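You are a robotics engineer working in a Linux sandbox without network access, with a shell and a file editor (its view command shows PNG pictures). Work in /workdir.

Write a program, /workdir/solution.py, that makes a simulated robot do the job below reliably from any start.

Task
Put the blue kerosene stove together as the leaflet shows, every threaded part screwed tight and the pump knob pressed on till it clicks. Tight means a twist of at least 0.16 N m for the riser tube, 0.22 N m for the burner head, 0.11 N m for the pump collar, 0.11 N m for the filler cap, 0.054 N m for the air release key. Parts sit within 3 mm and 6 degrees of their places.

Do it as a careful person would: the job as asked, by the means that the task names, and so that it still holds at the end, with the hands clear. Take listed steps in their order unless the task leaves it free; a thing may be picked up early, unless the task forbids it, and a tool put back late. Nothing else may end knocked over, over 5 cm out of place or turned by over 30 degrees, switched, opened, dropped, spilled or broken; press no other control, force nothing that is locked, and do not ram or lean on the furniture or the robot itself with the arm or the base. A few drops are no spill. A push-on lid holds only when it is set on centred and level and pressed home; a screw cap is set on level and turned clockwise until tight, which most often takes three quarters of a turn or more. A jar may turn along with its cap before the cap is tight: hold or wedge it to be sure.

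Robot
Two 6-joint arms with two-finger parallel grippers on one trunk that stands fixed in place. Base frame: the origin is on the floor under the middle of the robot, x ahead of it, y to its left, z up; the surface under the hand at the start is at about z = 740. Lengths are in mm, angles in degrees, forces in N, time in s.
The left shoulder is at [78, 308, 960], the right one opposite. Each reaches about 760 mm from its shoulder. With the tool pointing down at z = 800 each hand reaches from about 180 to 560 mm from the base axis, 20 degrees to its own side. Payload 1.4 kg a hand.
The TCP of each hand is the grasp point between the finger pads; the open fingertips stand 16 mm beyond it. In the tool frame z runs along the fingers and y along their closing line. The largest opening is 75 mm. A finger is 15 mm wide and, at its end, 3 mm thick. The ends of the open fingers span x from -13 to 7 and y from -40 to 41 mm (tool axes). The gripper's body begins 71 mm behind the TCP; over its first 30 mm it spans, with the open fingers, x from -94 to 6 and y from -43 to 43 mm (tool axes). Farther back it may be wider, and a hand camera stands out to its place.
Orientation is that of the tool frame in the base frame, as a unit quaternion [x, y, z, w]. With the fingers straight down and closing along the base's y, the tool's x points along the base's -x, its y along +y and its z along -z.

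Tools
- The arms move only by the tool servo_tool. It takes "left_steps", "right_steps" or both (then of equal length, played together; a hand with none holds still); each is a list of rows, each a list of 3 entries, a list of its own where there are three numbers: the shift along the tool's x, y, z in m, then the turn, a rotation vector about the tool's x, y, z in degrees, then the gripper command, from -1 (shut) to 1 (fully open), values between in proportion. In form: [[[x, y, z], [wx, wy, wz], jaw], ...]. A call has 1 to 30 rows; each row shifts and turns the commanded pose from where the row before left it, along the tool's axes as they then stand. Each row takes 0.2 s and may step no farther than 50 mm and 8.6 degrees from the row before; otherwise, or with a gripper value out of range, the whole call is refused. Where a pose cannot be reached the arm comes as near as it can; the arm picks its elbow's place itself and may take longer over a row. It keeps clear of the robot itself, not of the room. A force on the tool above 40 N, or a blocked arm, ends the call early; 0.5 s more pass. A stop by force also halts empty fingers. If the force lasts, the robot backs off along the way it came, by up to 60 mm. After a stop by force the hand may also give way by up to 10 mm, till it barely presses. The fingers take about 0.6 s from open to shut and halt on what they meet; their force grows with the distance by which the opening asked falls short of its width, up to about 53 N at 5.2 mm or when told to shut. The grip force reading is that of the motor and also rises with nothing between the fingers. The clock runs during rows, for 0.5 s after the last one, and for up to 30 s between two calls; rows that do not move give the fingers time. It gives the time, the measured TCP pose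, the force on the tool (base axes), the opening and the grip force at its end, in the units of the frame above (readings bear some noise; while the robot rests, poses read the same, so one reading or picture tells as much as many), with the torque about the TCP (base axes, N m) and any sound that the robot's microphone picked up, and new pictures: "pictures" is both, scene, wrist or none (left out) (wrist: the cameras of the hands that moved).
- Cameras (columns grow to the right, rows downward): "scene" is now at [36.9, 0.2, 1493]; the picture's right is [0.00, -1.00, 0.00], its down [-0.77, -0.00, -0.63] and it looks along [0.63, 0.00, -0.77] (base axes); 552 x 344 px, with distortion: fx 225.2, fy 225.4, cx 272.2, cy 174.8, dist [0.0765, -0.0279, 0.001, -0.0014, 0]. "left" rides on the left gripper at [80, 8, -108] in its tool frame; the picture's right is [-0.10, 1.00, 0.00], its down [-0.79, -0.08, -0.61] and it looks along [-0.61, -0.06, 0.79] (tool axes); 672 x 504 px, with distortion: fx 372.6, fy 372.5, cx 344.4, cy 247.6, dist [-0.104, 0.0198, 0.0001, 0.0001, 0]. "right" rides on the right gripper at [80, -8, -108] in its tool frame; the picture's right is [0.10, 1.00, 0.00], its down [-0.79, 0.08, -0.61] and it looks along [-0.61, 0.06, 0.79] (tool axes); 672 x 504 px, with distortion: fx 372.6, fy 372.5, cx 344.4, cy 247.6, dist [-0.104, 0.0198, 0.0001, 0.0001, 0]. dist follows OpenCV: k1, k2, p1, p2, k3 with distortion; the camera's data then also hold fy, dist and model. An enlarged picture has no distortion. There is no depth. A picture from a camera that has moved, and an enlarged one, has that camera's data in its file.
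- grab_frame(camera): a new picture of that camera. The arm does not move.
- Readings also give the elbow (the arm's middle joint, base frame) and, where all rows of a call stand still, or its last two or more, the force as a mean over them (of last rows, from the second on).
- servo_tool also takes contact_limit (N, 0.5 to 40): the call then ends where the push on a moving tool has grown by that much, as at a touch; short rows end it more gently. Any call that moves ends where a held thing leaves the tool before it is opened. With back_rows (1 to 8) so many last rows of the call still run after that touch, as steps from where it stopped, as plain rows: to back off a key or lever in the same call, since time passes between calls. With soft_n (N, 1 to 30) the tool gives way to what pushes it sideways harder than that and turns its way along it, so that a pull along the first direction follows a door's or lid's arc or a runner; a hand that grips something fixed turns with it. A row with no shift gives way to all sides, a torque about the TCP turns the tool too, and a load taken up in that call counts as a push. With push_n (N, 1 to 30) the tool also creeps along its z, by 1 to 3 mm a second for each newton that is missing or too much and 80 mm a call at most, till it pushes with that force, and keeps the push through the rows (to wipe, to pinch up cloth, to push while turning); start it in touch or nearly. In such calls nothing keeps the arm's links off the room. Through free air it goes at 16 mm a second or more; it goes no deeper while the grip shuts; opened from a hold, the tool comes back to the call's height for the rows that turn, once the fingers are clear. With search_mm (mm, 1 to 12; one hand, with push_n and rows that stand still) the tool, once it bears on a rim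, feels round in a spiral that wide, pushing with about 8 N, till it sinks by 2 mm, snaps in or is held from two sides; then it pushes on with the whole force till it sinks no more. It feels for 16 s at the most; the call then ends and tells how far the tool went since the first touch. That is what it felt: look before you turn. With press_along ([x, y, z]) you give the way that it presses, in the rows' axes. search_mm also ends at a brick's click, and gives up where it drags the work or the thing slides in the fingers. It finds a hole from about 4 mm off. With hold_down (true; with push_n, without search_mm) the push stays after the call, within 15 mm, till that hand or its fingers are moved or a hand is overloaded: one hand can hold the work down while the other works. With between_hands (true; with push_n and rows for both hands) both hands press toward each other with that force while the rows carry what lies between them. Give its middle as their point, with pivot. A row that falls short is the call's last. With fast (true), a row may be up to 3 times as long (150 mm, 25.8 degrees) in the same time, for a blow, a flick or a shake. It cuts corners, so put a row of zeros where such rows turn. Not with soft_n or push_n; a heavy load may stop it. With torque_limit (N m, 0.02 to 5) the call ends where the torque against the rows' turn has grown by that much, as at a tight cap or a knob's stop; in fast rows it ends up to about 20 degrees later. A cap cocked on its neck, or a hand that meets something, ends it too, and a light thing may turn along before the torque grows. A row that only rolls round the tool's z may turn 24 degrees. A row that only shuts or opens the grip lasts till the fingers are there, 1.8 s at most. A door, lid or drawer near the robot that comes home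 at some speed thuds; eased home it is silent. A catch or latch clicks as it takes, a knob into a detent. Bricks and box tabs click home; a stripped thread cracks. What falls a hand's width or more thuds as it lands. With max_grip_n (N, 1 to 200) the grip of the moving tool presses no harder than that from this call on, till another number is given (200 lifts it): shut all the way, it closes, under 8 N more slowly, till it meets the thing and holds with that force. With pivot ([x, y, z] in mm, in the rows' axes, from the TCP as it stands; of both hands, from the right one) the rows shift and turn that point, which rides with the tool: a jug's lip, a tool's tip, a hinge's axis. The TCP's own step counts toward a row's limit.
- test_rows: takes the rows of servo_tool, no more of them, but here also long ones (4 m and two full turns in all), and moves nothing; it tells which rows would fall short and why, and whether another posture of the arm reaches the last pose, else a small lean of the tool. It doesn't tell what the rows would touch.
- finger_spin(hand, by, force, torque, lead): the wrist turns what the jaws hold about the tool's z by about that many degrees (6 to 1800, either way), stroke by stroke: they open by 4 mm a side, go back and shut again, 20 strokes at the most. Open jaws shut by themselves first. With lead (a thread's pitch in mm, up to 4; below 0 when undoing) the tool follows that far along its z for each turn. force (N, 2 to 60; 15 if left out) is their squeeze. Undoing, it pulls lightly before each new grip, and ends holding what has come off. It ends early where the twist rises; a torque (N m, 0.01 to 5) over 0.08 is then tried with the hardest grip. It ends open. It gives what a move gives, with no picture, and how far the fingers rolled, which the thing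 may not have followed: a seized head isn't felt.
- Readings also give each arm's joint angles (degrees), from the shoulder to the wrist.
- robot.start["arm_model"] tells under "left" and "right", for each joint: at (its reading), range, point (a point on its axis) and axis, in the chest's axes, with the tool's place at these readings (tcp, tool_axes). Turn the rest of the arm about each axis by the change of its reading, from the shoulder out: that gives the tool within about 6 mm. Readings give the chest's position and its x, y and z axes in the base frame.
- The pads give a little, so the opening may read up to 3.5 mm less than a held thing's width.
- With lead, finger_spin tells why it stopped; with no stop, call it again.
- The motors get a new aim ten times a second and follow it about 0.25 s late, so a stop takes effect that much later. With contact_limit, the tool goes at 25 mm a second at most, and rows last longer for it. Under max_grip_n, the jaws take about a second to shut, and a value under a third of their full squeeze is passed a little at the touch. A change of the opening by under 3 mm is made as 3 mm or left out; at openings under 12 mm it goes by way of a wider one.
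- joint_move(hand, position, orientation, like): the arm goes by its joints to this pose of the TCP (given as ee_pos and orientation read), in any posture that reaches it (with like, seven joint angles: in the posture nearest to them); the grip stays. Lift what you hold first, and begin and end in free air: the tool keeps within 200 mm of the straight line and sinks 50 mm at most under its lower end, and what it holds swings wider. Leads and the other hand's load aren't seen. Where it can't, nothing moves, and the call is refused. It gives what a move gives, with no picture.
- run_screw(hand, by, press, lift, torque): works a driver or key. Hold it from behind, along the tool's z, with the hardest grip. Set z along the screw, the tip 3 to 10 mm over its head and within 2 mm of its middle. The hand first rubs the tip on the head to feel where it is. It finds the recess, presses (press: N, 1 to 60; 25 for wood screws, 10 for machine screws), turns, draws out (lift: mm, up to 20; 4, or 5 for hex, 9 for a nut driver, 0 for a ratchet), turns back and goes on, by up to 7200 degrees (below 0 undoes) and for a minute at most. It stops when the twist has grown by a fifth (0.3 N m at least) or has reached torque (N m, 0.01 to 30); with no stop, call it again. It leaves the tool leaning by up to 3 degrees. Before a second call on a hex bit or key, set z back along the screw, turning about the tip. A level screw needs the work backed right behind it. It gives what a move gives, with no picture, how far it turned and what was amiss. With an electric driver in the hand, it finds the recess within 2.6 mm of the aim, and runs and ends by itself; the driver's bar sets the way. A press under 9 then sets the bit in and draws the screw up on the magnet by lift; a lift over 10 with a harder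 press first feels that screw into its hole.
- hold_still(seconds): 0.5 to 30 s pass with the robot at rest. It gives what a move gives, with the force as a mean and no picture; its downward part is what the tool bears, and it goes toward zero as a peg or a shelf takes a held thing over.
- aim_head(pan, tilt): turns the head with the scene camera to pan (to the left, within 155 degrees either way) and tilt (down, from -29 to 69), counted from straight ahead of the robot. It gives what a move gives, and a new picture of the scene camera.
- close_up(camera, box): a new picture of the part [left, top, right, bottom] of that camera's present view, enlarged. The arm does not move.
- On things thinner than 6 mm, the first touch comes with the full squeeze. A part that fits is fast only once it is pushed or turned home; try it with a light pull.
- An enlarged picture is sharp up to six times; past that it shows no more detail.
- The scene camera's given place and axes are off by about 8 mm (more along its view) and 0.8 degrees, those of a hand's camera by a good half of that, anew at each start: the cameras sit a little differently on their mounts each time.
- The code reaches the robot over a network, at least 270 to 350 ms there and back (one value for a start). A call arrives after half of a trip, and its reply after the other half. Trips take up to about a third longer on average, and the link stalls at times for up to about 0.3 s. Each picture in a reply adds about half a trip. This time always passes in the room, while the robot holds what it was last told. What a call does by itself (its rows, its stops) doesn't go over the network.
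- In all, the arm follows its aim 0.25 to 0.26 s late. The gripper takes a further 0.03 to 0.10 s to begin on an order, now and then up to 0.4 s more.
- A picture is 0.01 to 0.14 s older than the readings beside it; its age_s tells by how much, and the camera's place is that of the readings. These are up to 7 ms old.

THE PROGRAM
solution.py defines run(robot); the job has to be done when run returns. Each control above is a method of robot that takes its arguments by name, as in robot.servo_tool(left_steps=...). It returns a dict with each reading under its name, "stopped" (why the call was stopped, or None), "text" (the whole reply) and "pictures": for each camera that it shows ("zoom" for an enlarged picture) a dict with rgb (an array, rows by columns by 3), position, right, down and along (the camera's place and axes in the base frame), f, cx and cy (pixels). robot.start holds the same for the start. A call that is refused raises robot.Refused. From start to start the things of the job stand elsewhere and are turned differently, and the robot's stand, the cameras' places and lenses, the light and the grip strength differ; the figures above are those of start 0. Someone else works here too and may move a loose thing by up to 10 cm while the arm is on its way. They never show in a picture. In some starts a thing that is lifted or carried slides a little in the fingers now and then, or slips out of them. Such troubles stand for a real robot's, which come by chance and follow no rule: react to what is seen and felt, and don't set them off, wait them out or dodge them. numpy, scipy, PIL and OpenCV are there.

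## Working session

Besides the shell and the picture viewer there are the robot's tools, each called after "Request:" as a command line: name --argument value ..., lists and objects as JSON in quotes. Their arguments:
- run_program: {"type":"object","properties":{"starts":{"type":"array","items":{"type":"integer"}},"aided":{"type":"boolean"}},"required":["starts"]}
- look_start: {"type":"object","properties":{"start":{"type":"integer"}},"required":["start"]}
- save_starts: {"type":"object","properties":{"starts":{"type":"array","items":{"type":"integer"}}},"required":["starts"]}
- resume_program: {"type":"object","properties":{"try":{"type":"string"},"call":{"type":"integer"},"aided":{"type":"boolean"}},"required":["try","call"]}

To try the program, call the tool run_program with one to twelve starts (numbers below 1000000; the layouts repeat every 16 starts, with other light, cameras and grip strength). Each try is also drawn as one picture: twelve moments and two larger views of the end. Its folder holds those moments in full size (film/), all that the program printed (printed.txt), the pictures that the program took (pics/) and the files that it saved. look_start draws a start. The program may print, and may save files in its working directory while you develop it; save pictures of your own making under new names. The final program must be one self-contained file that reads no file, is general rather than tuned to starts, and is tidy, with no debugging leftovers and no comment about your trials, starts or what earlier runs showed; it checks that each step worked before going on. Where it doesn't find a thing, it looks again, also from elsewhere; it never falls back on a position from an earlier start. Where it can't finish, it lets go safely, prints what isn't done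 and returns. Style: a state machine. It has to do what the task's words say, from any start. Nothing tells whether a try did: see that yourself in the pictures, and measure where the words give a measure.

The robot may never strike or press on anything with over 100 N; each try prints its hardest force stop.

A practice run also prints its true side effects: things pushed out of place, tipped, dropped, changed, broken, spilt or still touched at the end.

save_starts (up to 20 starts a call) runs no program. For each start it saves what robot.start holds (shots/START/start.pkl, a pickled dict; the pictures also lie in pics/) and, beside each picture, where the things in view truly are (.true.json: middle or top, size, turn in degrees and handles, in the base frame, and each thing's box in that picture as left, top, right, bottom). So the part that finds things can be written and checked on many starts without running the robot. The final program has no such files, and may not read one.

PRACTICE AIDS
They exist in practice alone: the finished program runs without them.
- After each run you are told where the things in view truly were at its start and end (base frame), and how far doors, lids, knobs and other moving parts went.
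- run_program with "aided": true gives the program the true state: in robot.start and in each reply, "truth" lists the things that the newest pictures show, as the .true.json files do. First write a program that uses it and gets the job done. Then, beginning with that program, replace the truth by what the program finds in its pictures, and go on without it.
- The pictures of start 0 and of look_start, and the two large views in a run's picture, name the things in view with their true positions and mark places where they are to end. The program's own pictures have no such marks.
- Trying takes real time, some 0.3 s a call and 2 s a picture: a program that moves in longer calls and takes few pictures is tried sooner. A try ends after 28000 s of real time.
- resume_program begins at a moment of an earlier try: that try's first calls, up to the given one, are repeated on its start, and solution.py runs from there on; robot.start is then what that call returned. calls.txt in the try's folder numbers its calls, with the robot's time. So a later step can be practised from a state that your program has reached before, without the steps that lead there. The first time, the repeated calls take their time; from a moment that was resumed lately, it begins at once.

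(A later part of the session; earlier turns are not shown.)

```bash
cd /workdir && cat src/l_job.py
```

```text
from k_fitting import *


# ---------------------------------------------------------------------------
# The job, as a state machine: each state does one step and returns the next state
# ---------------------------------------------------------------------------

SEATS = [Seat(RISER, pose(29.6 * UP), 9, 6, torque=0.16),
         Seat(CUP, pose(75.2 * UP), 11.7, 10),
         Seat(HEAD, pose(78 * UP), 9, 6, torque=0.22),
         Seat(INNER_CAP, pose(111.5 * UP), 12.3, 6),
         Seat(OUTER_CAP, pose(111.5 * UP), 6.8, 4, peg=True, clear=18),
         *(Seat(LEG, SOCKETS[index] @ pose(-33.8 * UP), 33.8, 9, peg=True) for index in (0, 2, 1)),
         Seat(RING, pose(153.4 * UP), 10.5, 0),
         Seat(FILLER_CAP, pose(NECK - 10 * UP), 10, 5, torque=0.11),
         Seat(KEY, pose(NECK + 6.8 * UP), 7.2, 7, torque=0.054),
         Seat(PLUNGER, pose(BARREL - 62 * UP), 62, 8, peg=True),
         Seat(COLLAR, pose(BARREL - 10 * UP), 10, 5, torque=0.11, clear=48),
         Seat(KNOB, pose(BARREL + 26 * UP), 12, 10)]
LOOKOUTS = [vec(x, y, TABLE) for y in (60, 260, 460) for x in (330, 580)]
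MOST_STATES, MOST_SETBACKS = 400, 6


class Job:
    def __init__(self, robot):
        self.robot, self.bench = robot, Bench(robot)
        self.left, self.right = self.hands = [Hand(robot, side, self.bench) for side in SIDES]
        self.seats = list(SEATS)
        self.stage = self.survey
        self.haul = self.grasp = self.fitting = None
        self.setbacks = self.hauls = 0
        self.laid_out = []

    def run(self):
        state = self.stage
        for _ in range(MOST_STATES):
            DEV.say('STATE', state.__name__)  # dev
            try:
                state = state()
            except (Trouble, self.robot.Refused, np.linalg.LinAlgError) as trouble:
                print(f'Setback: {trouble}')
                DEV.say('SETBACK', repr(trouble)[:200])  # dev
                self.setbacks += 1
                state = self.recover if self.setbacks <= MOST_SETBACKS else None
            if state is None:
                return

    @property
    def seat(self):
        return self.seats[0]

    def parts_for(self, seat):
        if seat.kind is LEG:
            return [leg for leg in self.bench.legs if leg.carrier is self.bench.rack]
        return [part for kind, part in self.bench.parts.items() if kind is seat.kind]

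    def fitter_of(self, part):
        return self.left if part.kind is RING else self.right

    def use(self, hand):
        """Get the other hand out of this one's way."""
        for other in self.hands:
            if other is not hand:
                other.park()
        return hand

    def look_round(self, hand, views):
        """Look at the tank from several places; returns how often it showed."""
        point, count = apply(self.bench.tank.frame, TANK.middle), 0
        for view in views:
            if self.use(hand).visit(point, *view):
                view = hand.look()
                count += bool(self.bench.sight_tank([view]))
                if self.hauls:
                    self.bench.refresh(view)
        return count

    def relay(self, part, taker, keep_off=np.zeros((0, 4))):
        """Move a part to a place from where the taker can use it; False if there is no way to."""
        for _ in range(4):
            plan = relay_plan(self.hands, part, taker, keep_off)
            if not plan:
                return False
            self.grasp = plan[0]
            self.use(self.grasp.hand)
            if sight_before_grasp(self.grasp):
                take(self.grasp)
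                put_down(*plan)
                return True
        raise Trouble(f'the {part.kind.name} does not stay in its place')

    def survey(self):
        """Find the things on the table with the head's camera."""
        for hand in self.hands:
            hand.jump(hand.parking)
        for aim in HEAD_AIMS:
            self.bench.survey(aim)
            if self.bench.rack and len(self.bench.loose) == len(LOOSE_KINDS):
                break
        if not self.bench.tank or not self.bench.rack:
            raise Trouble('the tank or the rack is not in sight')
        self.stage = self.calibrate
        return self.stage

    def calibrate(self):
        """Learn where each hand's fingers and camera truly are."""
        before = self.bench.tank.frame
        for hand in self.hands:
            for across in (300, 380, 220):
                self.use(hand).travel(pose((330, hand.sign * across, 985), tool_axes(0)), 50)
                if hand.find_fingers(hand.look()):
                    break
            if not self.look_round(hand, ((330, 0), (300, -hand.sign * 50))):
                raise Trouble(f'the tank does not show to the {hand.side} hand')
        self.bench.realign(before)
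        self.stage = self.clear_way
        return self.stage

    def clear_way(self):
        """Plan the tank's way to where both hands can work on it, and take away what stands there."""
        plan = haul_plan(self.bench, *self.hands)
        if not plan:
            self.look_round(self.left, ((300, 40), (300, -40)))
            raise Trouble('there is no way to bring the tank within reach')
        self.haul, in_way = plan
        DEV.say('haul', self.haul.at(1)[:2, 3], self.haul.bow, self.haul.share, [part.kind.name for part in in_way])  # dev
        for part in sorted(in_way, key=lambda part: norm(part.place - self.right.base)):
            if any(self.relay(part, taker, self.haul.swept) for taker in (self.fitter_of(part), self.left)):
                return self.clear_way
        return self.move_tank

    def move_tank(self):
        grip_tank(self.bench, self.haul)
        self.hauls += 1
        drag_tank(self.bench, self.haul)
        release_tank(*self.hands)
        whole = self.haul.share == 1
        for hand in self.hands[::-1]:
            self.look_round(hand, ((270, -80), (250, 0, 0, 10), (270, 80)) if whole else ((270, 0),))
        tank, goal = self.bench.tank.frame, self.haul.at(1)
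        DEV.say('tank', tank[:2, 3], yaw_of(tank), DEV.truth('tank'))  # dev
        near = norm(tank[:3, 3] - goal[:3, 3]) < 30 and abs(wrap(yaw_of(tank) - yaw_of(goal))) < 15
        if not (near and all(map(self.can_work_at, self.seats))) and self.hauls < 4:
            return self.clear_way
        self.stage = self.lay_out
        return self.stage

    def can_work_at(self, seat):
        """Whether the tank stands so that a hand can reach this seat with its part."""
        if seat.kind in (LEG, PLUNGER):
            return any(grasp_for_seat(self.hands, part, seat) for part in self.parts_for(seat))
        if seat.torque:
            grasp = Grasp(self.right, Thing(seat.kind, np.eye(4)), *seat.kind.holds[0], 0)
            return bool(seatings(self.right, grasp.thing, seat, inverse(grasp.local), grasp.width))
        return True

    def lay_out(self):
        """While the stove is low, bring near the parts that no hand could take straight to their seats."""
        for seat in self.seats:
            for part in self.parts_for(seat):
                if part.carrier is None and part.kind is not RING and part not in self.laid_out:
                    self.laid_out.append(part)
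                    if not grasp_for_seat(self.hands, part, seat) and self.relay(part, self.right):
                        return self.lay_out
        self.stage = self.fetch
        return self.stage

    def fetch(self):
        """Pick up the next part."""
        if not self.seats:
            return None
        DEV.say('=====', self.seat.kind.name)  # dev
        parts = self.parts_for(self.seat)
        if not parts:
            return self.search
        grasp = next(filter(None, (grasp_for_seat(self.hands, part, self.seat) for part in parts)), None)
        if not grasp:
            if parts[0].carrier or not self.relay(parts[0], self.fitter_of(parts[0])):
                raise Trouble(f'the {self.seat.kind.name} is out of reach')
            return self.fetch
        self.grasp = grasp
        self.use(grasp.hand)
        if not sight_before_grasp(grasp):
            return self.fetch
        take(grasp)
        return self.insert

    def insert(self):
        self.fitting = Fitting(self.grasp, self.seat)
        self.fitting.insert()
        self.stage = self.check
        return self.screw if self.seat.torque else self.release

    def screw(self):
        self.fitting.screw()
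        return self.release

    def release(self):
        self.fitting.release()
        return self.check

    def check(self):
        """See that the part sits in its place. The plunger's bright rod does not show well; it was felt to the bottom."""
        hand, part, seat = self.fitting.hand, self.fitting.part, self.seat
        point, seen = apply(part.frame, part.kind.middle), None
        if seat.kind is PLUNGER:
            return self.tick_off
        for view in (None, (230, -50, 0, 15), (230, 50, 0, 15)):
            if view is None or hand.visit(point, *view):
                found = seen_on_stove(hand, part)
                seen = seen if found is None else found
                if found is not None and self.in_place(found):
                    break
        self.stage = self.fetch
        if seen is None:
            self.bench.forget(part)
            raise Trouble(f'the {part.kind.name} is not on the stove')
        if not self.in_place(seen) or seat.torque and not self.fitting.tight:
            part.local = seen
            return self.take_again
        return self.tick_off

    def tick_off(self):
        self.seats.pop(0)
        self.setbacks, self.stage = 0, self.fetch
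        return self.stage

    def in_place(self, frame):
        miss = frame[:3, 3] - self.seat.local[:3, 3]
        return norm(miss[:2]) < 3 and miss[2] < (8 if self.seat.kind is LEG else 3) and lean_of(frame) < 6

    def take_again(self):
        """Grip a part that is on the stove but not home, to screw it on or to set it in anew."""
        part, seat = self.fitting.part, self.seat
        self.setbacks += 1
        self.grasp = grasp_for_seat(self.hands, part, seat)
        if not self.grasp or self.setbacks > MOST_SETBACKS:
            return None
        hand = self.use(self.grasp.hand)
        hand.travel(self.grasp.before(self.grasp.back), self.grasp.jaw)
        self.bench.sight_tank([hand.look()])
        take(self.grasp, lift=not seat.torque)
        if not seat.torque:
            return self.insert
        self.fitting = Fitting(self.grasp, seat, part.frame)
        self.stage = self.check
        return self.screw

    def search(self):
        """Look for the part that is wanted next, with the head's camera and then with the hands'."""
        kind, bench = self.seat.kind, self.bench
        if kind in LOOSE_KINDS:
            for hand in self.hands:
                hand.park()
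            for aim in HEAD_AIMS[:3]:
                if kind in bench.survey(aim):
                    return self.fetch
            for hand in self.hands if kind in (RING, FILLER_CAP) else self.hands[::-1]:
                for point in LOOKOUTS:
                    if self.use(hand).visit(point * (1, hand.sign, 1), 330):
                        bench.discover(hand.look(), kind)
                    if kind in bench.parts:
                        return self.fetch
        raise Trouble(f'the {kind.name} is nowhere in sight')

    def recover(self):
        """After a setback, get the hands into a known state and take up the stage again."""
        for hand in self.hands:
            part = hand.held
            if part and has_hold(hand, self.grasp.width):
                if self.stage == self.fetch and (part.kind not in LOOSE_KINDS or self.setbacks % 2):
                    return self.insert
                set_aside(self.grasp)
            elif part:
                self.bench.forget(part)
            if hand.jaw == 0:
                hand.let_go(hand.width + 22)
                withdraw(hand)
            hand.send(hand.rows([hand.order]), max_grip_n=200)
        return self.stage

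    def finish(self):
        """Leave the hands empty and clear of the work, and tell what is not done."""
        for hand in self.hands:
            try:
                if hand.held and has_hold(hand, self.grasp.width):
                    set_aside(self.grasp)
                if hand.jaw == 0:
                    hand.let_go(hand.width + 22)
                    withdraw(hand)
                hand.park()
            except (Trouble, self.robot.Refused) as trouble:
                print(f'The {hand.side} hand could not be parked: {trouble}')
        if self.seats:
            print('Not done: ' + ', '.join(seat.kind.name for seat in self.seats))
        else:
            print('The stove is put together.')


def run(robot):
    robot = DEV.begin(robot)  # dev
    job = Job(robot)
    DEV.hook('job', job)  # dev
    job.run()
    job.finish()
```

```bash
cd /workdir && cat src/k_fitting.py
```

```text
from j_skills import *


# ---------------------------------------------------------------------------
# Fitting a held part to the stove
# ---------------------------------------------------------------------------

SEARCH_PATTERN = 1.3 * np.array([(0, 0), (0, 1), (0, -1), (0.9, 0.5), (-0.9, -0.5), (-0.9, 0.5), (0.9, -0.5),
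                                 (0, 2), (0, -2), (1.7, 0), (-1.7, 0), (0, 0)])
SIGHT_BIAS = 1.1
RUN_UP = 2.5
LEAD_IN, THREAD_PITCH, THREAD_LENGTH = 4.0, 1.25, 6.0
COLLAR_DEPTH = 12.0
ROLL_STIFFNESS = STIFFNESS[5] / 1000


class Fitting:
    """The work of one hand on one part at its seat; goal is where the part has to go, as last measured.

    A part is set down tipped and a little short of its mate, so that its low edge dips in; a shove then takes it
    to where that edge catches, and there it is stood upright.
    """

    def __init__(self, grasp, seat, engaged=None):
        self.hand, self.part, self.width, self.seat = grasp.hand, grasp.thing, grasp.width, seat
        self.bench, self.name = self.hand.bench, seat.kind.name
        self.grip = self.taken = self.part.local
        goals = seatings(self.hand, self.part, seat, self.grip, self.width)
        if not goals:
            raise Trouble(f'the seat of the {self.name} is out of reach')
        self.goal = goals[len(goals) // 2 if seat.torque else 0]
        step = seat.kind.period or 15
        span = min(15 * (len(goals) - 1), 210) // step * step
        self.sweep = np.linspace(0, span, span // 21 + 2) - 15 * (len(goals) // 2 - (len(goals) - 1 - span // 15) // 2)
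        if engaged is not None:
            self.sweep += wrap(yaw_of(engaged) - yaw_of(self.goal))
            self.goal = flat_pose(engaged[:3, 3], yaw_of(engaged))
        self.tight = False
        self.push = 1.5 if self.part.kind.height > 80 else 2.5
        self.choose_tip()

    def choose_tip(self):
        """Settle which edge of the part is the low one, and by how much it is tipped."""
        hand, seat = self.hand, self.seat
        inward = heading(hand.base - self.goal[:3, 3])
        if seat.kind is LEG:
            inward -= wrap(inward - yaw_of(self.goal) - 45, 90)
        posts, outline = self.bench.posts([self.part]), hand.outline(self.width)
        for self.tip, side in ((seat.tip, 0), (seat.tip, 180), (0.6 * seat.tip, 0), (0.6 * seat.tip, 180), (0, 0)):
            self.low = toward(inward + side)
            tools = [self.tool(seat.entry + height, tip=self.tip) for height in (-4, 0, HOVER)]
            if all(hand.reaches(tool, 1) for tool in tools) and hand.gap(tools[1], outline, posts) > 4:
                break
        self.way = self.low if seat.peg else -self.low
        DEV.say('tip', self.tip, side, self.low, hand.joints_for(tools[1]), self.sweep[[0, -1]])  # dev

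    def tool(self, height, turned=0.0, aside=0 * UP, tip=0.0):
        """The tool's pose with the part at a height above its seat."""
        frame = shifted(self.goal @ flat_pose(height * UP, -turned), aside)
        return nudged(frame, np.r_[0, 0, 0, tip * np.cross(UP, self.low)]) @ inverse(self.grip)

    @property
    def foot(self):
        return apply(self.hand.frame, self.grip[:3, 3])

    @property
    def offset(self):
        """Where the part's foot is, counted from its seat."""
        return self.foot - self.goal[:3, 3]

    def note(self, word):  # dev
        DEV.say(word, self.offset, lean_of(self.hand.frame @ self.grip), self.hand.width, DEV.truth(self.name, self.seat.local[:2, 3]))  # dev

    def hover_pose(self, height, tip):
        """Pegs wait beside their holes, against whose darkness their ends would not show."""
        across = unit(np.cross(UP, self.tool(height)[:3, 0]))
        places = [self.tool(height + HOVER, aside=side * 20 * self.seat.peg * across, tip=tip) for side in (1, -1, 0)]
        outline, posts = self.hand.outline(self.width, self.part.kind, self.grip), self.bench.posts([self.part])
        return next((tool for tool in places if self.hand.reaches(tool) and self.hand.gap(tool, outline, posts) > 9),
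                    places[-1])

    def rising(self, height):
        """The tool's pose straight above where it is, with the part no lower than height."""
        return shifted(self.hand.frame, max(height - self.offset[2], 0) * UP)

    def measure(self):
        """Find the part and the tank in the same pictures."""
        hand, tank = self.hand, self.bench.tank
        check_hold(hand, self.width)
        wide, near = hand.look(), hand.look(self.part.place + 5 * UP, 1.8 if self.part.kind.reach > 45 else 2.2)
        if not hand.inspect([wide, near], self.taken):
            raise Trouble(f'the {self.name} does not show in the fingers')
        self.grip, yaw = self.part.local, yaw_of(self.goal) - yaw_of(tank.frame)
        fit = self.bench.sight_tank([wide, near])
        if not fit:
            raise Trouble('the tank is not in sight')
        drift = hand.frame @ inverse(wide.tool)
        sight = unit((self.foot - apply(drift, wide.eye)) * (1, 1, 0))
        self.goal = shifted(drift @ fit.frame @ flat_pose(self.seat.local[:3, 3], yaw), SIGHT_BIAS * sight)
        self.note('measured')  # dev

    def lift_for(self, joints, height):
        """The shoulder's turn that lifts the part by height."""
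        return math.degrees(height / -joint_twists(self.hand.base, joints, self.foot)[0][1, 2])

    def poise(self, height, aside, tip):
        """Aim the part from above, so that the shoulder alone can set it down; returns the joints for that."""
        hand, target = self.hand, self.goal[:3, 3] + aside + height * UP
        joints, lifted = hand.joints_for(self.tool(height, 0, aside, tip)), self.rising(height + 10)
        above = joints - SHOULDER_ONLY * self.lift_for(joints, 10)
        hand.follow(hand.line(lifted, 6) + hand.line(hand.tool_for(above), 8, 3, lifted)[:-1] + [above])
        for tolerance in (0.12, 0.17, 0.22, 0.3):
            above = hand.fine_joints(self.grip[:3, 3], target)
            above[1] = above[1] - self.lift_for(above, 9) if self.offset[2] < height + 4.5 else hand.joints[1]
            hand.point_wrist(above)
            joints = hand.fine_joints(self.grip[:3, 3], target)
            DEV.say('  wrist', (joints - hand.joints)[3:5], self.offset[2] - height)  # dev
            if norm((joints - hand.joints) * WRIST_ONLY) < tolerance and self.offset[2] > height + 2:
                break
        return joints

    def shove(self):
        """Urge the part along its way, harder and harder; False if it slides on instead of catching."""
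        hand, start = self.hand, self.offset
        rest = hand.order - hand.way * hand.friction * WRIST_ONLY
        for force in self.push * vec(0.4, 0.8, 1.25, 1.8):
            hand.urge(rest, force * self.way, 0.2 * self.push * np.cross(UP, self.way))
            moved = self.offset - start
            DEV.say('  shove', force, moved @ self.way, moved @ np.cross(UP, self.way), moved[2], DEV.truth(self.name, self.seat.local[:2, 3]))  # dev
            if moved @ self.way > RUN_UP + 3 + 1.2 * force / self.push:
                return False
            if moved[2] < -2.2:
                break
        return True

    def lower(self, height, force):
        self.hand.press(self.hand.line(self.tool(height), 3.5, 2), force)
        self.note(f' lower {height:.0f} {force}')  # dev

    def try_entry(self, height, aside, tip):
        """One try at getting the part into its mate; True if it has gone in."""
        self.hand.land(self.poise(height, aside - RUN_UP * bool(tip) * self.way, tip), self.push)
        self.note(' landed')  # dev
        landed, threaded = self.offset[2], self.seat.torque and height == self.seat.entry
        if tip and landed > height - 5.5 and not self.shove():
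            return False
        if self.seat.kind is KNOB:
            self.lower(height - 3, self.push)
            return self.press_home()
        if threaded:
            self.lower(height - LEAD_IN - 2, self.push)
            if DEV.option('accept', self, False): return True  # dev
            return self.offset[2] < max(landed - 2.2, height - 3.3)
        if not tip and landed > height - 2.5:
            return False
        depth = min(height, 10)
        self.lower(height - depth, self.push)
        return self.offset[2] < height - 0.55 * depth

    def enter(self, height, tip):
        """Find the way in at the height where the part meets its mate."""
        for count, (along, across) in enumerate(SEARCH_PATTERN):
            if count % 4 == 3:
                self.hand.go(self.rising(height + 12), step=6)
                self.hand.go(self.hover_pose(height + 12 * (height > self.seat.entry), tip), step=10)
                self.measure()
            check_hold(self.hand, self.width)
            DEV.say('try', count)  # dev
            if self.try_entry(height, along * self.way + across * np.cross(UP, self.way), tip):
                self.goal = shifted(self.goal, self.offset * (1, 1, 0))
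                return
        self.hand.go(self.rising(self.seat.clear + HOVER), step=8)
        raise Trouble(f'the {self.name} does not go in')

    def sink(self, end, force):
        """Lower the part along its mate; stops where it no longer follows."""
        start = self.offset[2]
        for height in np.linspace(start, end, int(max(start - end, 0) / 14) + 2)[1:]:
            self.lower(height, force)
            if self.offset[2] > height + 3:
                self.hand.stir(0.5 * self.push)
                self.note(' stirred')  # dev
            if self.offset[2] > height + 6:
                break

    def insert(self):
        """Bring the part from the air into its mate: to its seat, or to the start of its thread."""
        hand, seat = self.hand, self.seat
        over_rod = seat.kind is COLLAR
        hand.travel(self.hover_pose(seat.clear, 0 if over_rod else self.tip))
        self.measure()
        DEV.hook('trials', self)  # dev
        if over_rod:
            self.enter(seat.clear - COLLAR_DEPTH, 0)
            self.sink(seat.entry + 12, 0)
            if self.offset[2] > seat.entry + 18:
                hand.go(self.rising(seat.clear + HOVER), step=8)
                raise Trouble('the collar does not slide down the rod')
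            self.measure()
        self.enter(seat.entry, self.tip)
        if not seat.torque and seat.kind is not KNOB:
            self.sink(0, 1.5)
            if self.offset[2] > max(0.4 * seat.entry, 4):
                hand.go(self.rising(seat.clear + HOVER), step=8)
                raise Trouble(f'the {self.name} does not go all the way in')

    def press_home(self):
        """Press down, harder and harder, till there is a click."""
        hand = self.hand
        joints, rest, force = hand.joints, hand.order, 0
        hand.sounds = ''
        while force < 34 and 'click' not in hand.sounds:
            loads = [hand.load_for(joints, -(force + more) * UP) for more in (1.5, 3, 4.5, 5.7)]
            force += 5.7
            going = hand.send(hand.rows([rest + load for load in loads]))
            self.note(f' press {force:.0f} {hand.reply[hand.side + "_wrist_force"]}')  # dev
            if not going or norm(self.offset[:2]) > 7:
                break
        hand.send(hand.rows(np.linspace(hand.order, hand.joints + hand.sag, 6)[1:]))
        self.note(' eased')  # dev
        return 'click' in hand.sounds

    def stroke(self, height, angles, squeeze, again, lag):
        """Turn the part through angles; again, the hand first goes back for a new grip, allowing for its lag.

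        The light squeeze lets the fingers slip on a tight part. Returns the twist that holds them back (N m).
        """
        hand = self.hand
        forth = [hand.joints_for(self.tool(height, angle)) for angle in angles]
        rows = []
        if again:
            back = hand.orders([hand.joints_for(self.tool(height, angle) @ pose(-lag)) for angle in angles[-2::-1]])
            rows += hand.rows([hand.joints + hand.sag])
            rows += hand.rows([hand.order], min(2 * self.part.kind.radius + 16, OPEN))
            rows += hand.rows(back + back[-1:], fast=True)
        rows += hand.rows([hand.order], 0)
        orders = [order + hand.load_for(order, -UP) for order in hand.orders(forth[1:], forth[0])]
        rows += hand.rows(orders + orders[-1:], fast=True)
        if not hand.send(rows, fast=True, max_grip_n=squeeze) or hand.width < self.width - 4.5:
            raise Trouble(f'the fingers have lost the {self.name}')
        return (hand.order - hand.joints)[5] * ROLL_STIFFNESS

    def holds_twist(self, idle):
        """Whether the part, gripped hard, stands more than the twist that makes it tight."""
        hand, wanted = self.hand, 1.25 * self.seat.torque + 0.07
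        hand.shut(max_grip_n=200)
        for _ in range(4):
            order = hand.order.copy()
            order[5] = hand.joints[5] + (idle + wanted + 0.07) / ROLL_STIFFNESS
            hand.send(hand.rows([order, order]))
            twist = (hand.order - hand.joints)[5] * ROLL_STIFFNESS - idle
            self.note(f' twist {twist:.2f} roll {hand.joints[5]:.1f}')  # dev
            if not 0.06 < twist < wanted:
                break
        return twist >= wanted

    def screw(self):
        """Turn the part down its thread, stroke by stroke, till it is tight."""
        hand, sweep = self.hand, self.sweep
        top, lag, turned, twists = self.offset[2], 0 * UP, 0.0, []
        squeeze = float(np.clip(self.seat.torque / self.part.kind.radius * 1100, 6, 11))
        squeeze = DEV.option('squeeze', self, squeeze)  # dev
        self.hand_over()
        for count in range(int(7 * 360 / np.ptp(sweep))):
            angles = sweep if count else np.linspace(0, sweep[-1], 6)
            turned += np.ptp(angles)
            height = top - min(turned / 360 * THREAD_PITCH, THREAD_LENGTH)
            twists.append(self.stroke(height, angles, squeeze, count > 0, lag))
            miss = twist_between(np.eye(4), inverse(self.tool(height, sweep[-1])) @ hand.frame)[:3]
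            lag = np.clip(lag + 0.6 * miss * (1, 0, 1) * bool(count), -6, 6)
            usual = (hand.sag + hand.friction)[5] * ROLL_STIFFNESS
            idle = np.median(twists[:-1][:5] + [usual])
            self.note(f' stroke {count} {turned:.0f} h {height:.1f} tw {twists[-1]:.2f} idle {idle:.2f} lag {lag.round(1)} grip {hand.reply[hand.side + "_grip_force"]}')  # dev
            if self.seat.kind is KEY:
                self.tight = hand.width > self.width + 1.2
            elif twists[-1] > idle + 0.09 or turned > 4.5 * 360:
                self.tight = self.holds_twist(idle)
            if self.tight:
                return
        raise Trouble(f'the {self.name} does not get tight')

    def hand_over(self):
        """From now on the part counts as a piece of the stove."""
        if self.part.carrier is self.hand:
            yaw = yaw_of(self.hand.frame @ self.grip) - yaw_of(self.bench.tank.frame)
            self.part.local, self.part.carrier = flat_pose(self.seat.local[:3, 3], yaw), self.bench.tank

    def release(self):
        hand, part = self.hand, self.part
        DEV.hook('wreck', self)  # dev
        self.hand_over()
        if self.seat.torque:
            part.local = flat_pose(part.local[:3, 3], yaw_of(hand.frame @ self.grip) - yaw_of(self.bench.tank.frame))
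        hand.let_go(max(self.width, 2 * part.kind.radius * bool(self.seat.torque)) + 14)
        withdraw(hand, 45)
        hand.send(hand.rows([hand.order] * 2, OPEN), max_grip_n=200)


def seen_on_stove(hand, part):
    """The part's pose in the tank's frame as the hand's camera shows it, or None."""
    bench, kind = hand.bench, part.kind
    wide, near = hand.look(), hand.look(apply(part.frame, kind.middle), 1.5 if kind.reach > 45 else 2.2)
    tank = bench.sight_tank([wide, near])
    if not tank:
        return None
    drift = tank.frame @ inverse(bench.tank.frame)
    others = wide.gripper + [(shapes, drift @ frame) for shapes, frame in bench.bodies([part])]
    fits = []
    yaws = {RISER: (20, -20), KEY: (30, -30, 60, -60, 90)}.get(kind, ())
    lean = 0.7 if kind is LEG else 2
    for height, yaw in [(0, 0)] + [(0, yaw) for yaw in yaws] + [(8, 0)]:
        guess = tank.frame @ part.local @ flat_pose(height * UP, yaw)
        fits.append(fit_body([wide, near], kind.shapes, guess, [1, 1, 3, lean, lean, 12], 6, TABLE, others))
        DEV.say('SITS', kind.name, twist_between(part.local, inverse(tank.frame) @ fits[-1].frame), fits[-1].support, fits[-1].count, DEV.truth(kind.name, part.local[:2, 3]))  # dev
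        if fits[-1].support > 0.75:
            break
    fit = max(fits, key=lambda fit: fit.support + 0.1 * (fit is fits[0]))
    return inverse(tank.frame) @ fit.frame if fit.support > 0.55 else None
```

```bash
cd /workdir && cat src/j_skills.py src/i_plans.py
```

```text
from i_plans import *


# ---------------------------------------------------------------------------
# Taking, putting down and hauling
# ---------------------------------------------------------------------------

def sight_before_grasp(grasp):
    """Go before the part and look at it; False if it has moved so far that the grasp must be chosen anew."""
    hand, part, planned = grasp.hand, grasp.thing, grasp.tool
    bench = hand.bench
    hand.travel(grasp.before(grasp.back), grasp.jaw)
    view = hand.look()
    if part.carrier is bench.rack:
        found = bench.sight(bench.rack, [view], 6) or bench.find_rack([view], bench.rack.place) and bench.sight(bench.rack, [view])
    else:
        found = part in bench.refresh(view, part) and bench.sight(part, [view])
    if not found:
        if part.carrier is None:
            bench.forget(part)
        raise Trouble(f'the {part.kind.name} is not where it was')
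    change = twist_between(planned, grasp.tool)
    DEV.say('before', hand.side, part.kind.name, grasp.pitch, hand.joints[5], change)  # dev
    return norm(change[:3]) < 20 and norm(change[3:]) < 15 and hand.reaches(grasp.tool)


def has_hold(hand, width):
    return max(width - 4.5, 2) < hand.width < width + 2.5


def check_hold(hand, width):
    if not has_hold(hand, width):
        raise Trouble(f'the fingers stand at {hand.width} mm instead of {width}')


def take(grasp, lift=True):
    hand, part, lifted = grasp.hand, grasp.thing, grasp.lifted
    hand.follow(hand.line(grasp.before(grasp.back - 14), 8))
    hand.place_at(grasp.tool, PINCH, 2.0, 10)
    hand.shut()
    DEV.say('shut', hand.width, hand.miss(grasp.tool, PINCH))  # dev
    check_hold(hand, grasp.width)
    slip = twist_between(pose(PINCH), inverse(hand.frame) @ grasp.tool @ pose(PINCH)) * vec(1, 0, 1, 0, 1, 0)
    lifted = shifted(hand.frame, lifted[:3, 3] - grasp.tool[:3, 3])
    part.local, part.carrier = nudged(inverse(grasp.local), slip, PINCH), hand
    if lift:
        hand.go(lifted, step=12)
        check_hold(hand, grasp.width)


def withdraw(hand, distance=50.0):
    """Back away from what stands between the open fingers."""
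    ways = (shifted(hand.frame, distance * UP), hand.frame @ pose(-distance * UP))
    hand.go(next((tool for tool in ways if hand.reaches(tool)), ways[-1]), step=14)


def put_down(grasp, spot):
    hand, part = grasp.hand, grasp.thing
    hand.travel(shifted(spot, 35 * UP) @ inverse(part.local))
    check_hold(hand, grasp.width)
    hand.press(hand.line(shifted(spot, 8 * UP) @ inverse(part.local), 12)
               + hand.line(shifted(spot, -2 * UP) @ inverse(part.local), 4, start=shifted(spot, 8 * UP) @ inverse(part.local)), 1.0)
    part.set(standing([*part.place[:2], yaw_of(part.frame)]))
    hand.let_go(grasp.width + 20)
    withdraw(hand, grasp.back - 5)
    DEV.say('put', part.kind.name, part.place, DEV.truth(part.kind.name))  # dev


def set_aside(grasp):
    """Put a held part down wherever there is room."""
    hand, part = grasp.hand, grasp.thing
    for spot in free_spots(hand.bench, part, hand, np.zeros((0, 4)))[:60:3]:
        goal = landing(hand, part, spot, part.local, grasp.width)
        if goal is not None:
            return put_down(grasp, goal)
    raise Trouble(f'there is no room for the {part.kind.name}')


def play_together(orders_of, jaw=None):
    counts = np.max([hand.row_counts(orders) for hand, orders in orders_of.items()], 0)
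    return play_rows({hand: hand.rows(orders, jaw, counts) for hand, orders in orders_of.items()})


def grip_tank(bench, haul):
    list(haul.grips)[1].park()
    for hand, local in haul.grips.items():
        hand.travel(bench.tank.frame @ local @ pose(-45 * UP), 45)
        if not bench.sight_tank([hand.look()]) or norm(bench.tank.place - haul.at(0)[:3, 3]) > 15:
            raise Trouble('the tank is not where it was')
        hand.place_at(bench.tank.frame @ local, PINCH, 2.5, 12)
    play_together({hand: [hand.order] * 2 for hand in haul.grips}, 0)
    DEV.say('tank grips', [hand.width for hand in haul.grips])  # dev
    for hand, width in zip(haul.grips, (15.5, 22)):
        check_hold(hand, width)


def drag_tank(bench, haul):
    """Slide the tank along its way with both hands, each pulling as hard as it must to keep up."""
    grips = {hand: inverse(haul.at(0)) @ hand.frame for hand in haul.grips}
    forces = {hand: vec(0, 0, 1 if hand.sign > 0 else 5) for hand in grips}

    def tool(hand, part):
        return shifted(haul.tool(hand, grips[hand], part), 2 * UP)
    done = 0.0
    for step in range(24):
        misses = {hand: hand.miss(tool(hand, done), PINCH) for hand in grips}
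        worst = max(norm(miss) for miss in misses.values())
        if min(hand.width for hand in grips) < 8 or done == haul.share and (worst < 12 or step > 18):
            break
        ahead = min(haul.share, done + np.clip(60 - 2 * worst, 0, min(48, 12 + 12 * step)) / haul.length)
        orders = {}
        for hand, force in forces.items():
            force += 0.7 * hand.force_for(misses[hand])
            force[:] = np.r_[force[:2] * min(1, 10 / (norm(force[:2]) + 1e-9)), np.clip(force[2], -2, 14)]
            path = [hand.joints_for(tool(hand, part)) for part in np.linspace(done, ahead, 5)[1:]]
            orders[hand] = [joints + hand.sag + hand.load_for(joints, force) for joints in path]
        going = play_together(orders)
        DEV.say('drag', float(ahead), list(forces.values()), list(misses.values()), DEV.truth('tank'))  # dev
        if not going:
            break
        done = ahead
    play_together({hand: np.linspace(hand.order, hand.joints_for(shifted(hand.frame, -2 * UP)) + hand.sag, 5)[1:]
                   for hand in grips})
    held = [hand.frame @ inverse(haul.tool(hand, grip, done)) @ haul.at(done) for hand, grip in grips.items() if hand.width > 8]
    bench.tank.loosen(10, 4, held[0] if held else None)


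def release_tank(left, right):
    play_together({hand: [hand.joints + hand.sag] * 3 for hand in (left, right)}, 50)
    withdraw(left, 60)
    left.park()
    withdraw(right, 60)
from h_hand import *


# ---------------------------------------------------------------------------
# Choosing grasps, free spots and the tank's way
# ---------------------------------------------------------------------------

PITCHES = (0, 10, 20, 28, 35, 42, 48)
HOVER = 18.0


class Grasp:
    """A way to hold a thing: local is the tool's pose in the thing's frame."""

    def __init__(self, hand, thing, hold, width, pitch):
        self.hand, self.thing, self.width, self.pitch = hand, thing, width, pitch
        self.local = hold @ pose(rotation=tool_axes(0, pitch)) @ pose(-PINCH)
        self.jaw = min(width + 26, OPEN)
        self.back = max(50.0, thing.kind.height - hold[2, 3] + 32)

    @property
    def tool(self):
        return self.thing.frame @ self.local

    def before(self, distance):
        return self.tool @ pose(-distance * UP)

    @property
    def lifted(self):
        return shifted(self.tool, 42 * UP) if self.thing.carrier else self.before(self.back)


def grasps(hand, thing, pitches=PITCHES, without=None):
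    """The ways in which the hand can take the thing from where it stands, the most natural first."""
    posts, found = hand.bench.posts([thing, without]), []
    for hold, width in thing.kind.holds:
        for pitch in pitches:
            grasp = Grasp(hand, thing, hold, width, pitch)
            stops = (grasp.tool, grasp.before(grasp.back / 2), grasp.before(grasp.back), grasp.lifted)
            if all(hand.reaches(tool, 1) for tool in stops):
                gap = min(hand.gap(tool, hand.outline(grasp.jaw), posts) for tool in stops)
                if gap > 3:
                    roll = hand.joints_for(grasp.tool)[5]
                    found.append((abs(pitch) + 0.15 * abs(roll) + 3 * max(14 - gap, 0), grasp))
    return [grasp for _, grasp in sorted(found, key=lambda pair: pair[0])]


class Seat:
    """A part's place in the tank's frame.

    The part meets its mate entry above there and is free of everything at clear. It goes in best when tipped by tip.
    A peg goes into its mate, other parts go over theirs. A threaded part is tight at torque.
    """

    def __init__(self, kind, local, entry, tip, peg=False, torque=0.0, clear=0.0):
        self.kind, self.local, self.entry, self.tip, self.peg, self.torque = kind, local, entry, tip, peg, torque
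        self.clear = max(clear, entry)
        self.yaws = (0,) if kind is LEG else range(0, 360, 90 if kind is RING else 15)


def placings(hand, frame, yaws, grip, width, heights, without):
    """Poses of a held part at frame, turned by one of yaws, that the hand can bring it to from heights above."""
    posts, outline, found = hand.bench.posts(without), hand.outline(width + 10), []
    for yaw in yaws:
        goal = frame @ flat_pose((0, 0, 0), yaw)
        tools = [shifted(goal, height * UP) @ inverse(grip) for height in heights]
        if all(hand.reaches(tool, 1) for tool in tools):
            gap = hand.gap(tools[0], outline, posts)
            if gap > -1:
                found.append((goal, hand.joints_for(tools[0])[5], gap))
    return found


def stroke_range(options):
    """Of the placings of a threaded part, the longest run of neighbouring rolls."""
    runs = []
    for option in sorted((option for option in options if option[2] > 4), key=lambda option: option[1]):
        if not runs or option[1] - runs[-1][-1][1] > 24:
            runs.append([])
        runs[-1].append(option)
    return max(runs, key=len, default=[])


def seatings(hand, part, seat, grip, width):
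    """Poses in which the hand can bring a part to its seat, the best first."""
    frame = hand.bench.tank.frame @ seat.local
    heights = (0 if seat.torque else 4, seat.clear + HOVER)
    options = placings(hand, frame, seat.yaws, grip, width, heights, [part])
    if seat.torque:
        run = stroke_range(options)
        return [goal for goal, _, _ in run] if len(run) > max(part.kind.period, 75) / 15 else []
    return [goal for goal, _, _ in sorted(options, key=lambda option: 0.1 * abs(option[1]) - min(option[2], 12))]


def grasp_for_seat(hands, part, seat):
    """A grasp in which a hand can take the part straight to its seat, or None."""
    for hand in sorted(hands, key=lambda hand: norm(part.place - hand.base)):
        useless = set()
        for grasp in grasps(hand, part, (0,) if seat.torque else PITCHES):
            sort = (grasp.pitch, round(yaw_of(grasp.local)) if part.kind is LEG else 0)
            if sort not in useless and seatings(hand, part, seat, inverse(grasp.local), grasp.width):
                return grasp
            useless.add(sort)


def free_spots(bench, part, taker, keep_off):
    """Places on the table where the taker could pick the part up from straight above, the best first."""
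    posts = np.vstack([bench.posts([part]), keep_off])
    found = []
    for x in range(245, 520, 15):
        for y in range(-555, 600, 15):
            spot = vec(x, y, TABLE)
            if 250 < norm((spot - taker.base)[:2]) < 455 and x - part.kind.radius > 225:
                gap = gap_between(np.r_[spot, part.kind.radius][None], posts)
                if gap > 30:
                    found.append((0.1 * norm(spot - part.place) - min(gap, 75), spot))
    return [spot for _, spot in sorted(found, key=lambda pair: pair[0])]


def landing(hand, part, spot, grip, width):
    """The pose in which the hand best sets a part down at a spot, or None."""
    options = placings(hand, pose(spot), range(0, 360, 20), grip, width + 10, (0, 40), [part])
    return min((option for option in options if option[2] > 8), key=lambda option: abs(option[1]), default=[None])[0]


def relay_plan(hands, part, taker, keep_off):
    """A grasp and a pose on the table that bring the part within the taker's easy reach, or None."""
    spots = free_spots(taker.bench, part, taker, keep_off)
    for hand in sorted(hands, key=lambda hand: norm(part.place - hand.base)):
        for pitch in PITCHES:
            within = [spot for spot in spots if 240 + 3 * pitch < norm((spot - hand.base)[:2]) < 465 + 4.2 * pitch]
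            for grasp in grasps(hand, part, (pitch,))[:2] if within else ():
                for spot in within[:24:3]:
                    goal = landing(hand, part, spot, inverse(grasp.local), grasp.width)
                    if goal is not None and grasps(taker, Thing(part.kind, goal), (0,), part):
                        return grasp, goal


WORK_PLACES = [(332, 40, -92), (320, 52, -90), (338, 36, -102), (355, 18, -105), (345, 30, -115), (372, 0, -120)]
BASE_POSTS = TANK.posts[:4]


class Haul:
    """A way for the tank to a work place, bowed to the side by bow; the grips serve for a share of it."""

    def __init__(self, start, place, bow):
        self.start, self.bow = start @ pose(TANK.middle), bow
        self.twist = twist_between(self.start, standing(place) @ pose(TANK.middle))
        self.length = norm(self.twist[:3]) + abs(bow) + 2 * abs(self.twist[5])
        self.frames = [self.at(part) for part in np.linspace(0, 1, 9)]
        self.swept = np.vstack([np.c_[apply(frame, BASE_POSTS[:, :3]), BASE_POSTS[:, 3]] for frame in self.frames])
        self.grips, self.righting, self.share = {}, {}, 1.0

    def at(self, part):
        aside = vec(0, self.bow * math.sin(math.pi * part), 0)
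        return shifted(nudged(self.start, self.twist * part), aside) @ pose(-TANK.middle)

    def gap_to(self, thing):
        return gap_between(np.c_[self.swept[:, :2], np.full(len(self.swept), TABLE), self.swept[:, 3]], thing.posts)

    def choose_grip(self, hand, holds, pitches, posts, righting):
        """The most upright grip that the hand can keep for the share of the way; righting, it ends upright."""
        outline = hand.outline(45)
        for pitch in pitches:
            for hold in holds:
                local = hold @ pose(rotation=tool_axes(0, pitch)) @ pose(-PINCH)
                self.grips[hand], self.righting[hand] = local, pitch * righting
                tools = [self.tool(hand, local, part) for part in np.linspace(0, self.share, 9)]
                tools.append(tools[0] @ pose(-45 * UP))
                if all(hand.reaches(tool, 2) and hand.gap(tool, outline, posts) > 10 for tool in tools):
                    return True
        return False

    def tool(self, hand, grip, part):
        return self.at(part) @ grip @ nudged(np.eye(4), vec(0, 0, 0, 0, part * self.righting[hand], 0), PINCH)


def haul_plan(bench, left, right):
    """The way that disturbs the least, with the loose parts that stand in it, or None."""
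    rack = [thing for thing in bench.things if bench.rack in (thing, thing.carrier)]
    posts = np.vstack([TRUNK] + [thing.posts for thing in rack])
    options = []
    for rank, place in enumerate(WORK_PLACES):
        for bow in (0, 18, 36, -18, -36, -70, -105):
            haul = Haul(bench.tank.frame, place, bow)
            room = haul.gap_to(bench.rack)
            in_way = [part for part in bench.loose if haul.gap_to(part) < 20]
            if room > 12:
                options.append((30 * len(in_way) + 8 * rank + 0.1 * abs(bow) + 3 * max(32 - room, 0), haul, in_way))
    natural = heading(apply(bench.tank.frame, BARREL) - right.base) - yaw_of(bench.tank.frame)
    barrel = [flat_pose(BARREL - 7 * UP, natural + yaw) for yaw in (0, -15, 15)]
    for share, yaw, righting in ((1, 180, True), (0.45, 90, False)):
        socket = [SOCKETS[2] @ flat_pose(-12 * UP, yaw)]
        for _, haul, in_way in sorted(options, key=lambda option: option[0]):
            haul.share = share
            if (haul.choose_grip(left, socket, (0, 15, 25, 35, 45, 55), posts, righting)
                    and haul.choose_grip(right, barrel, (35, 45, 55), posts, False)):
                return haul, in_way
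```

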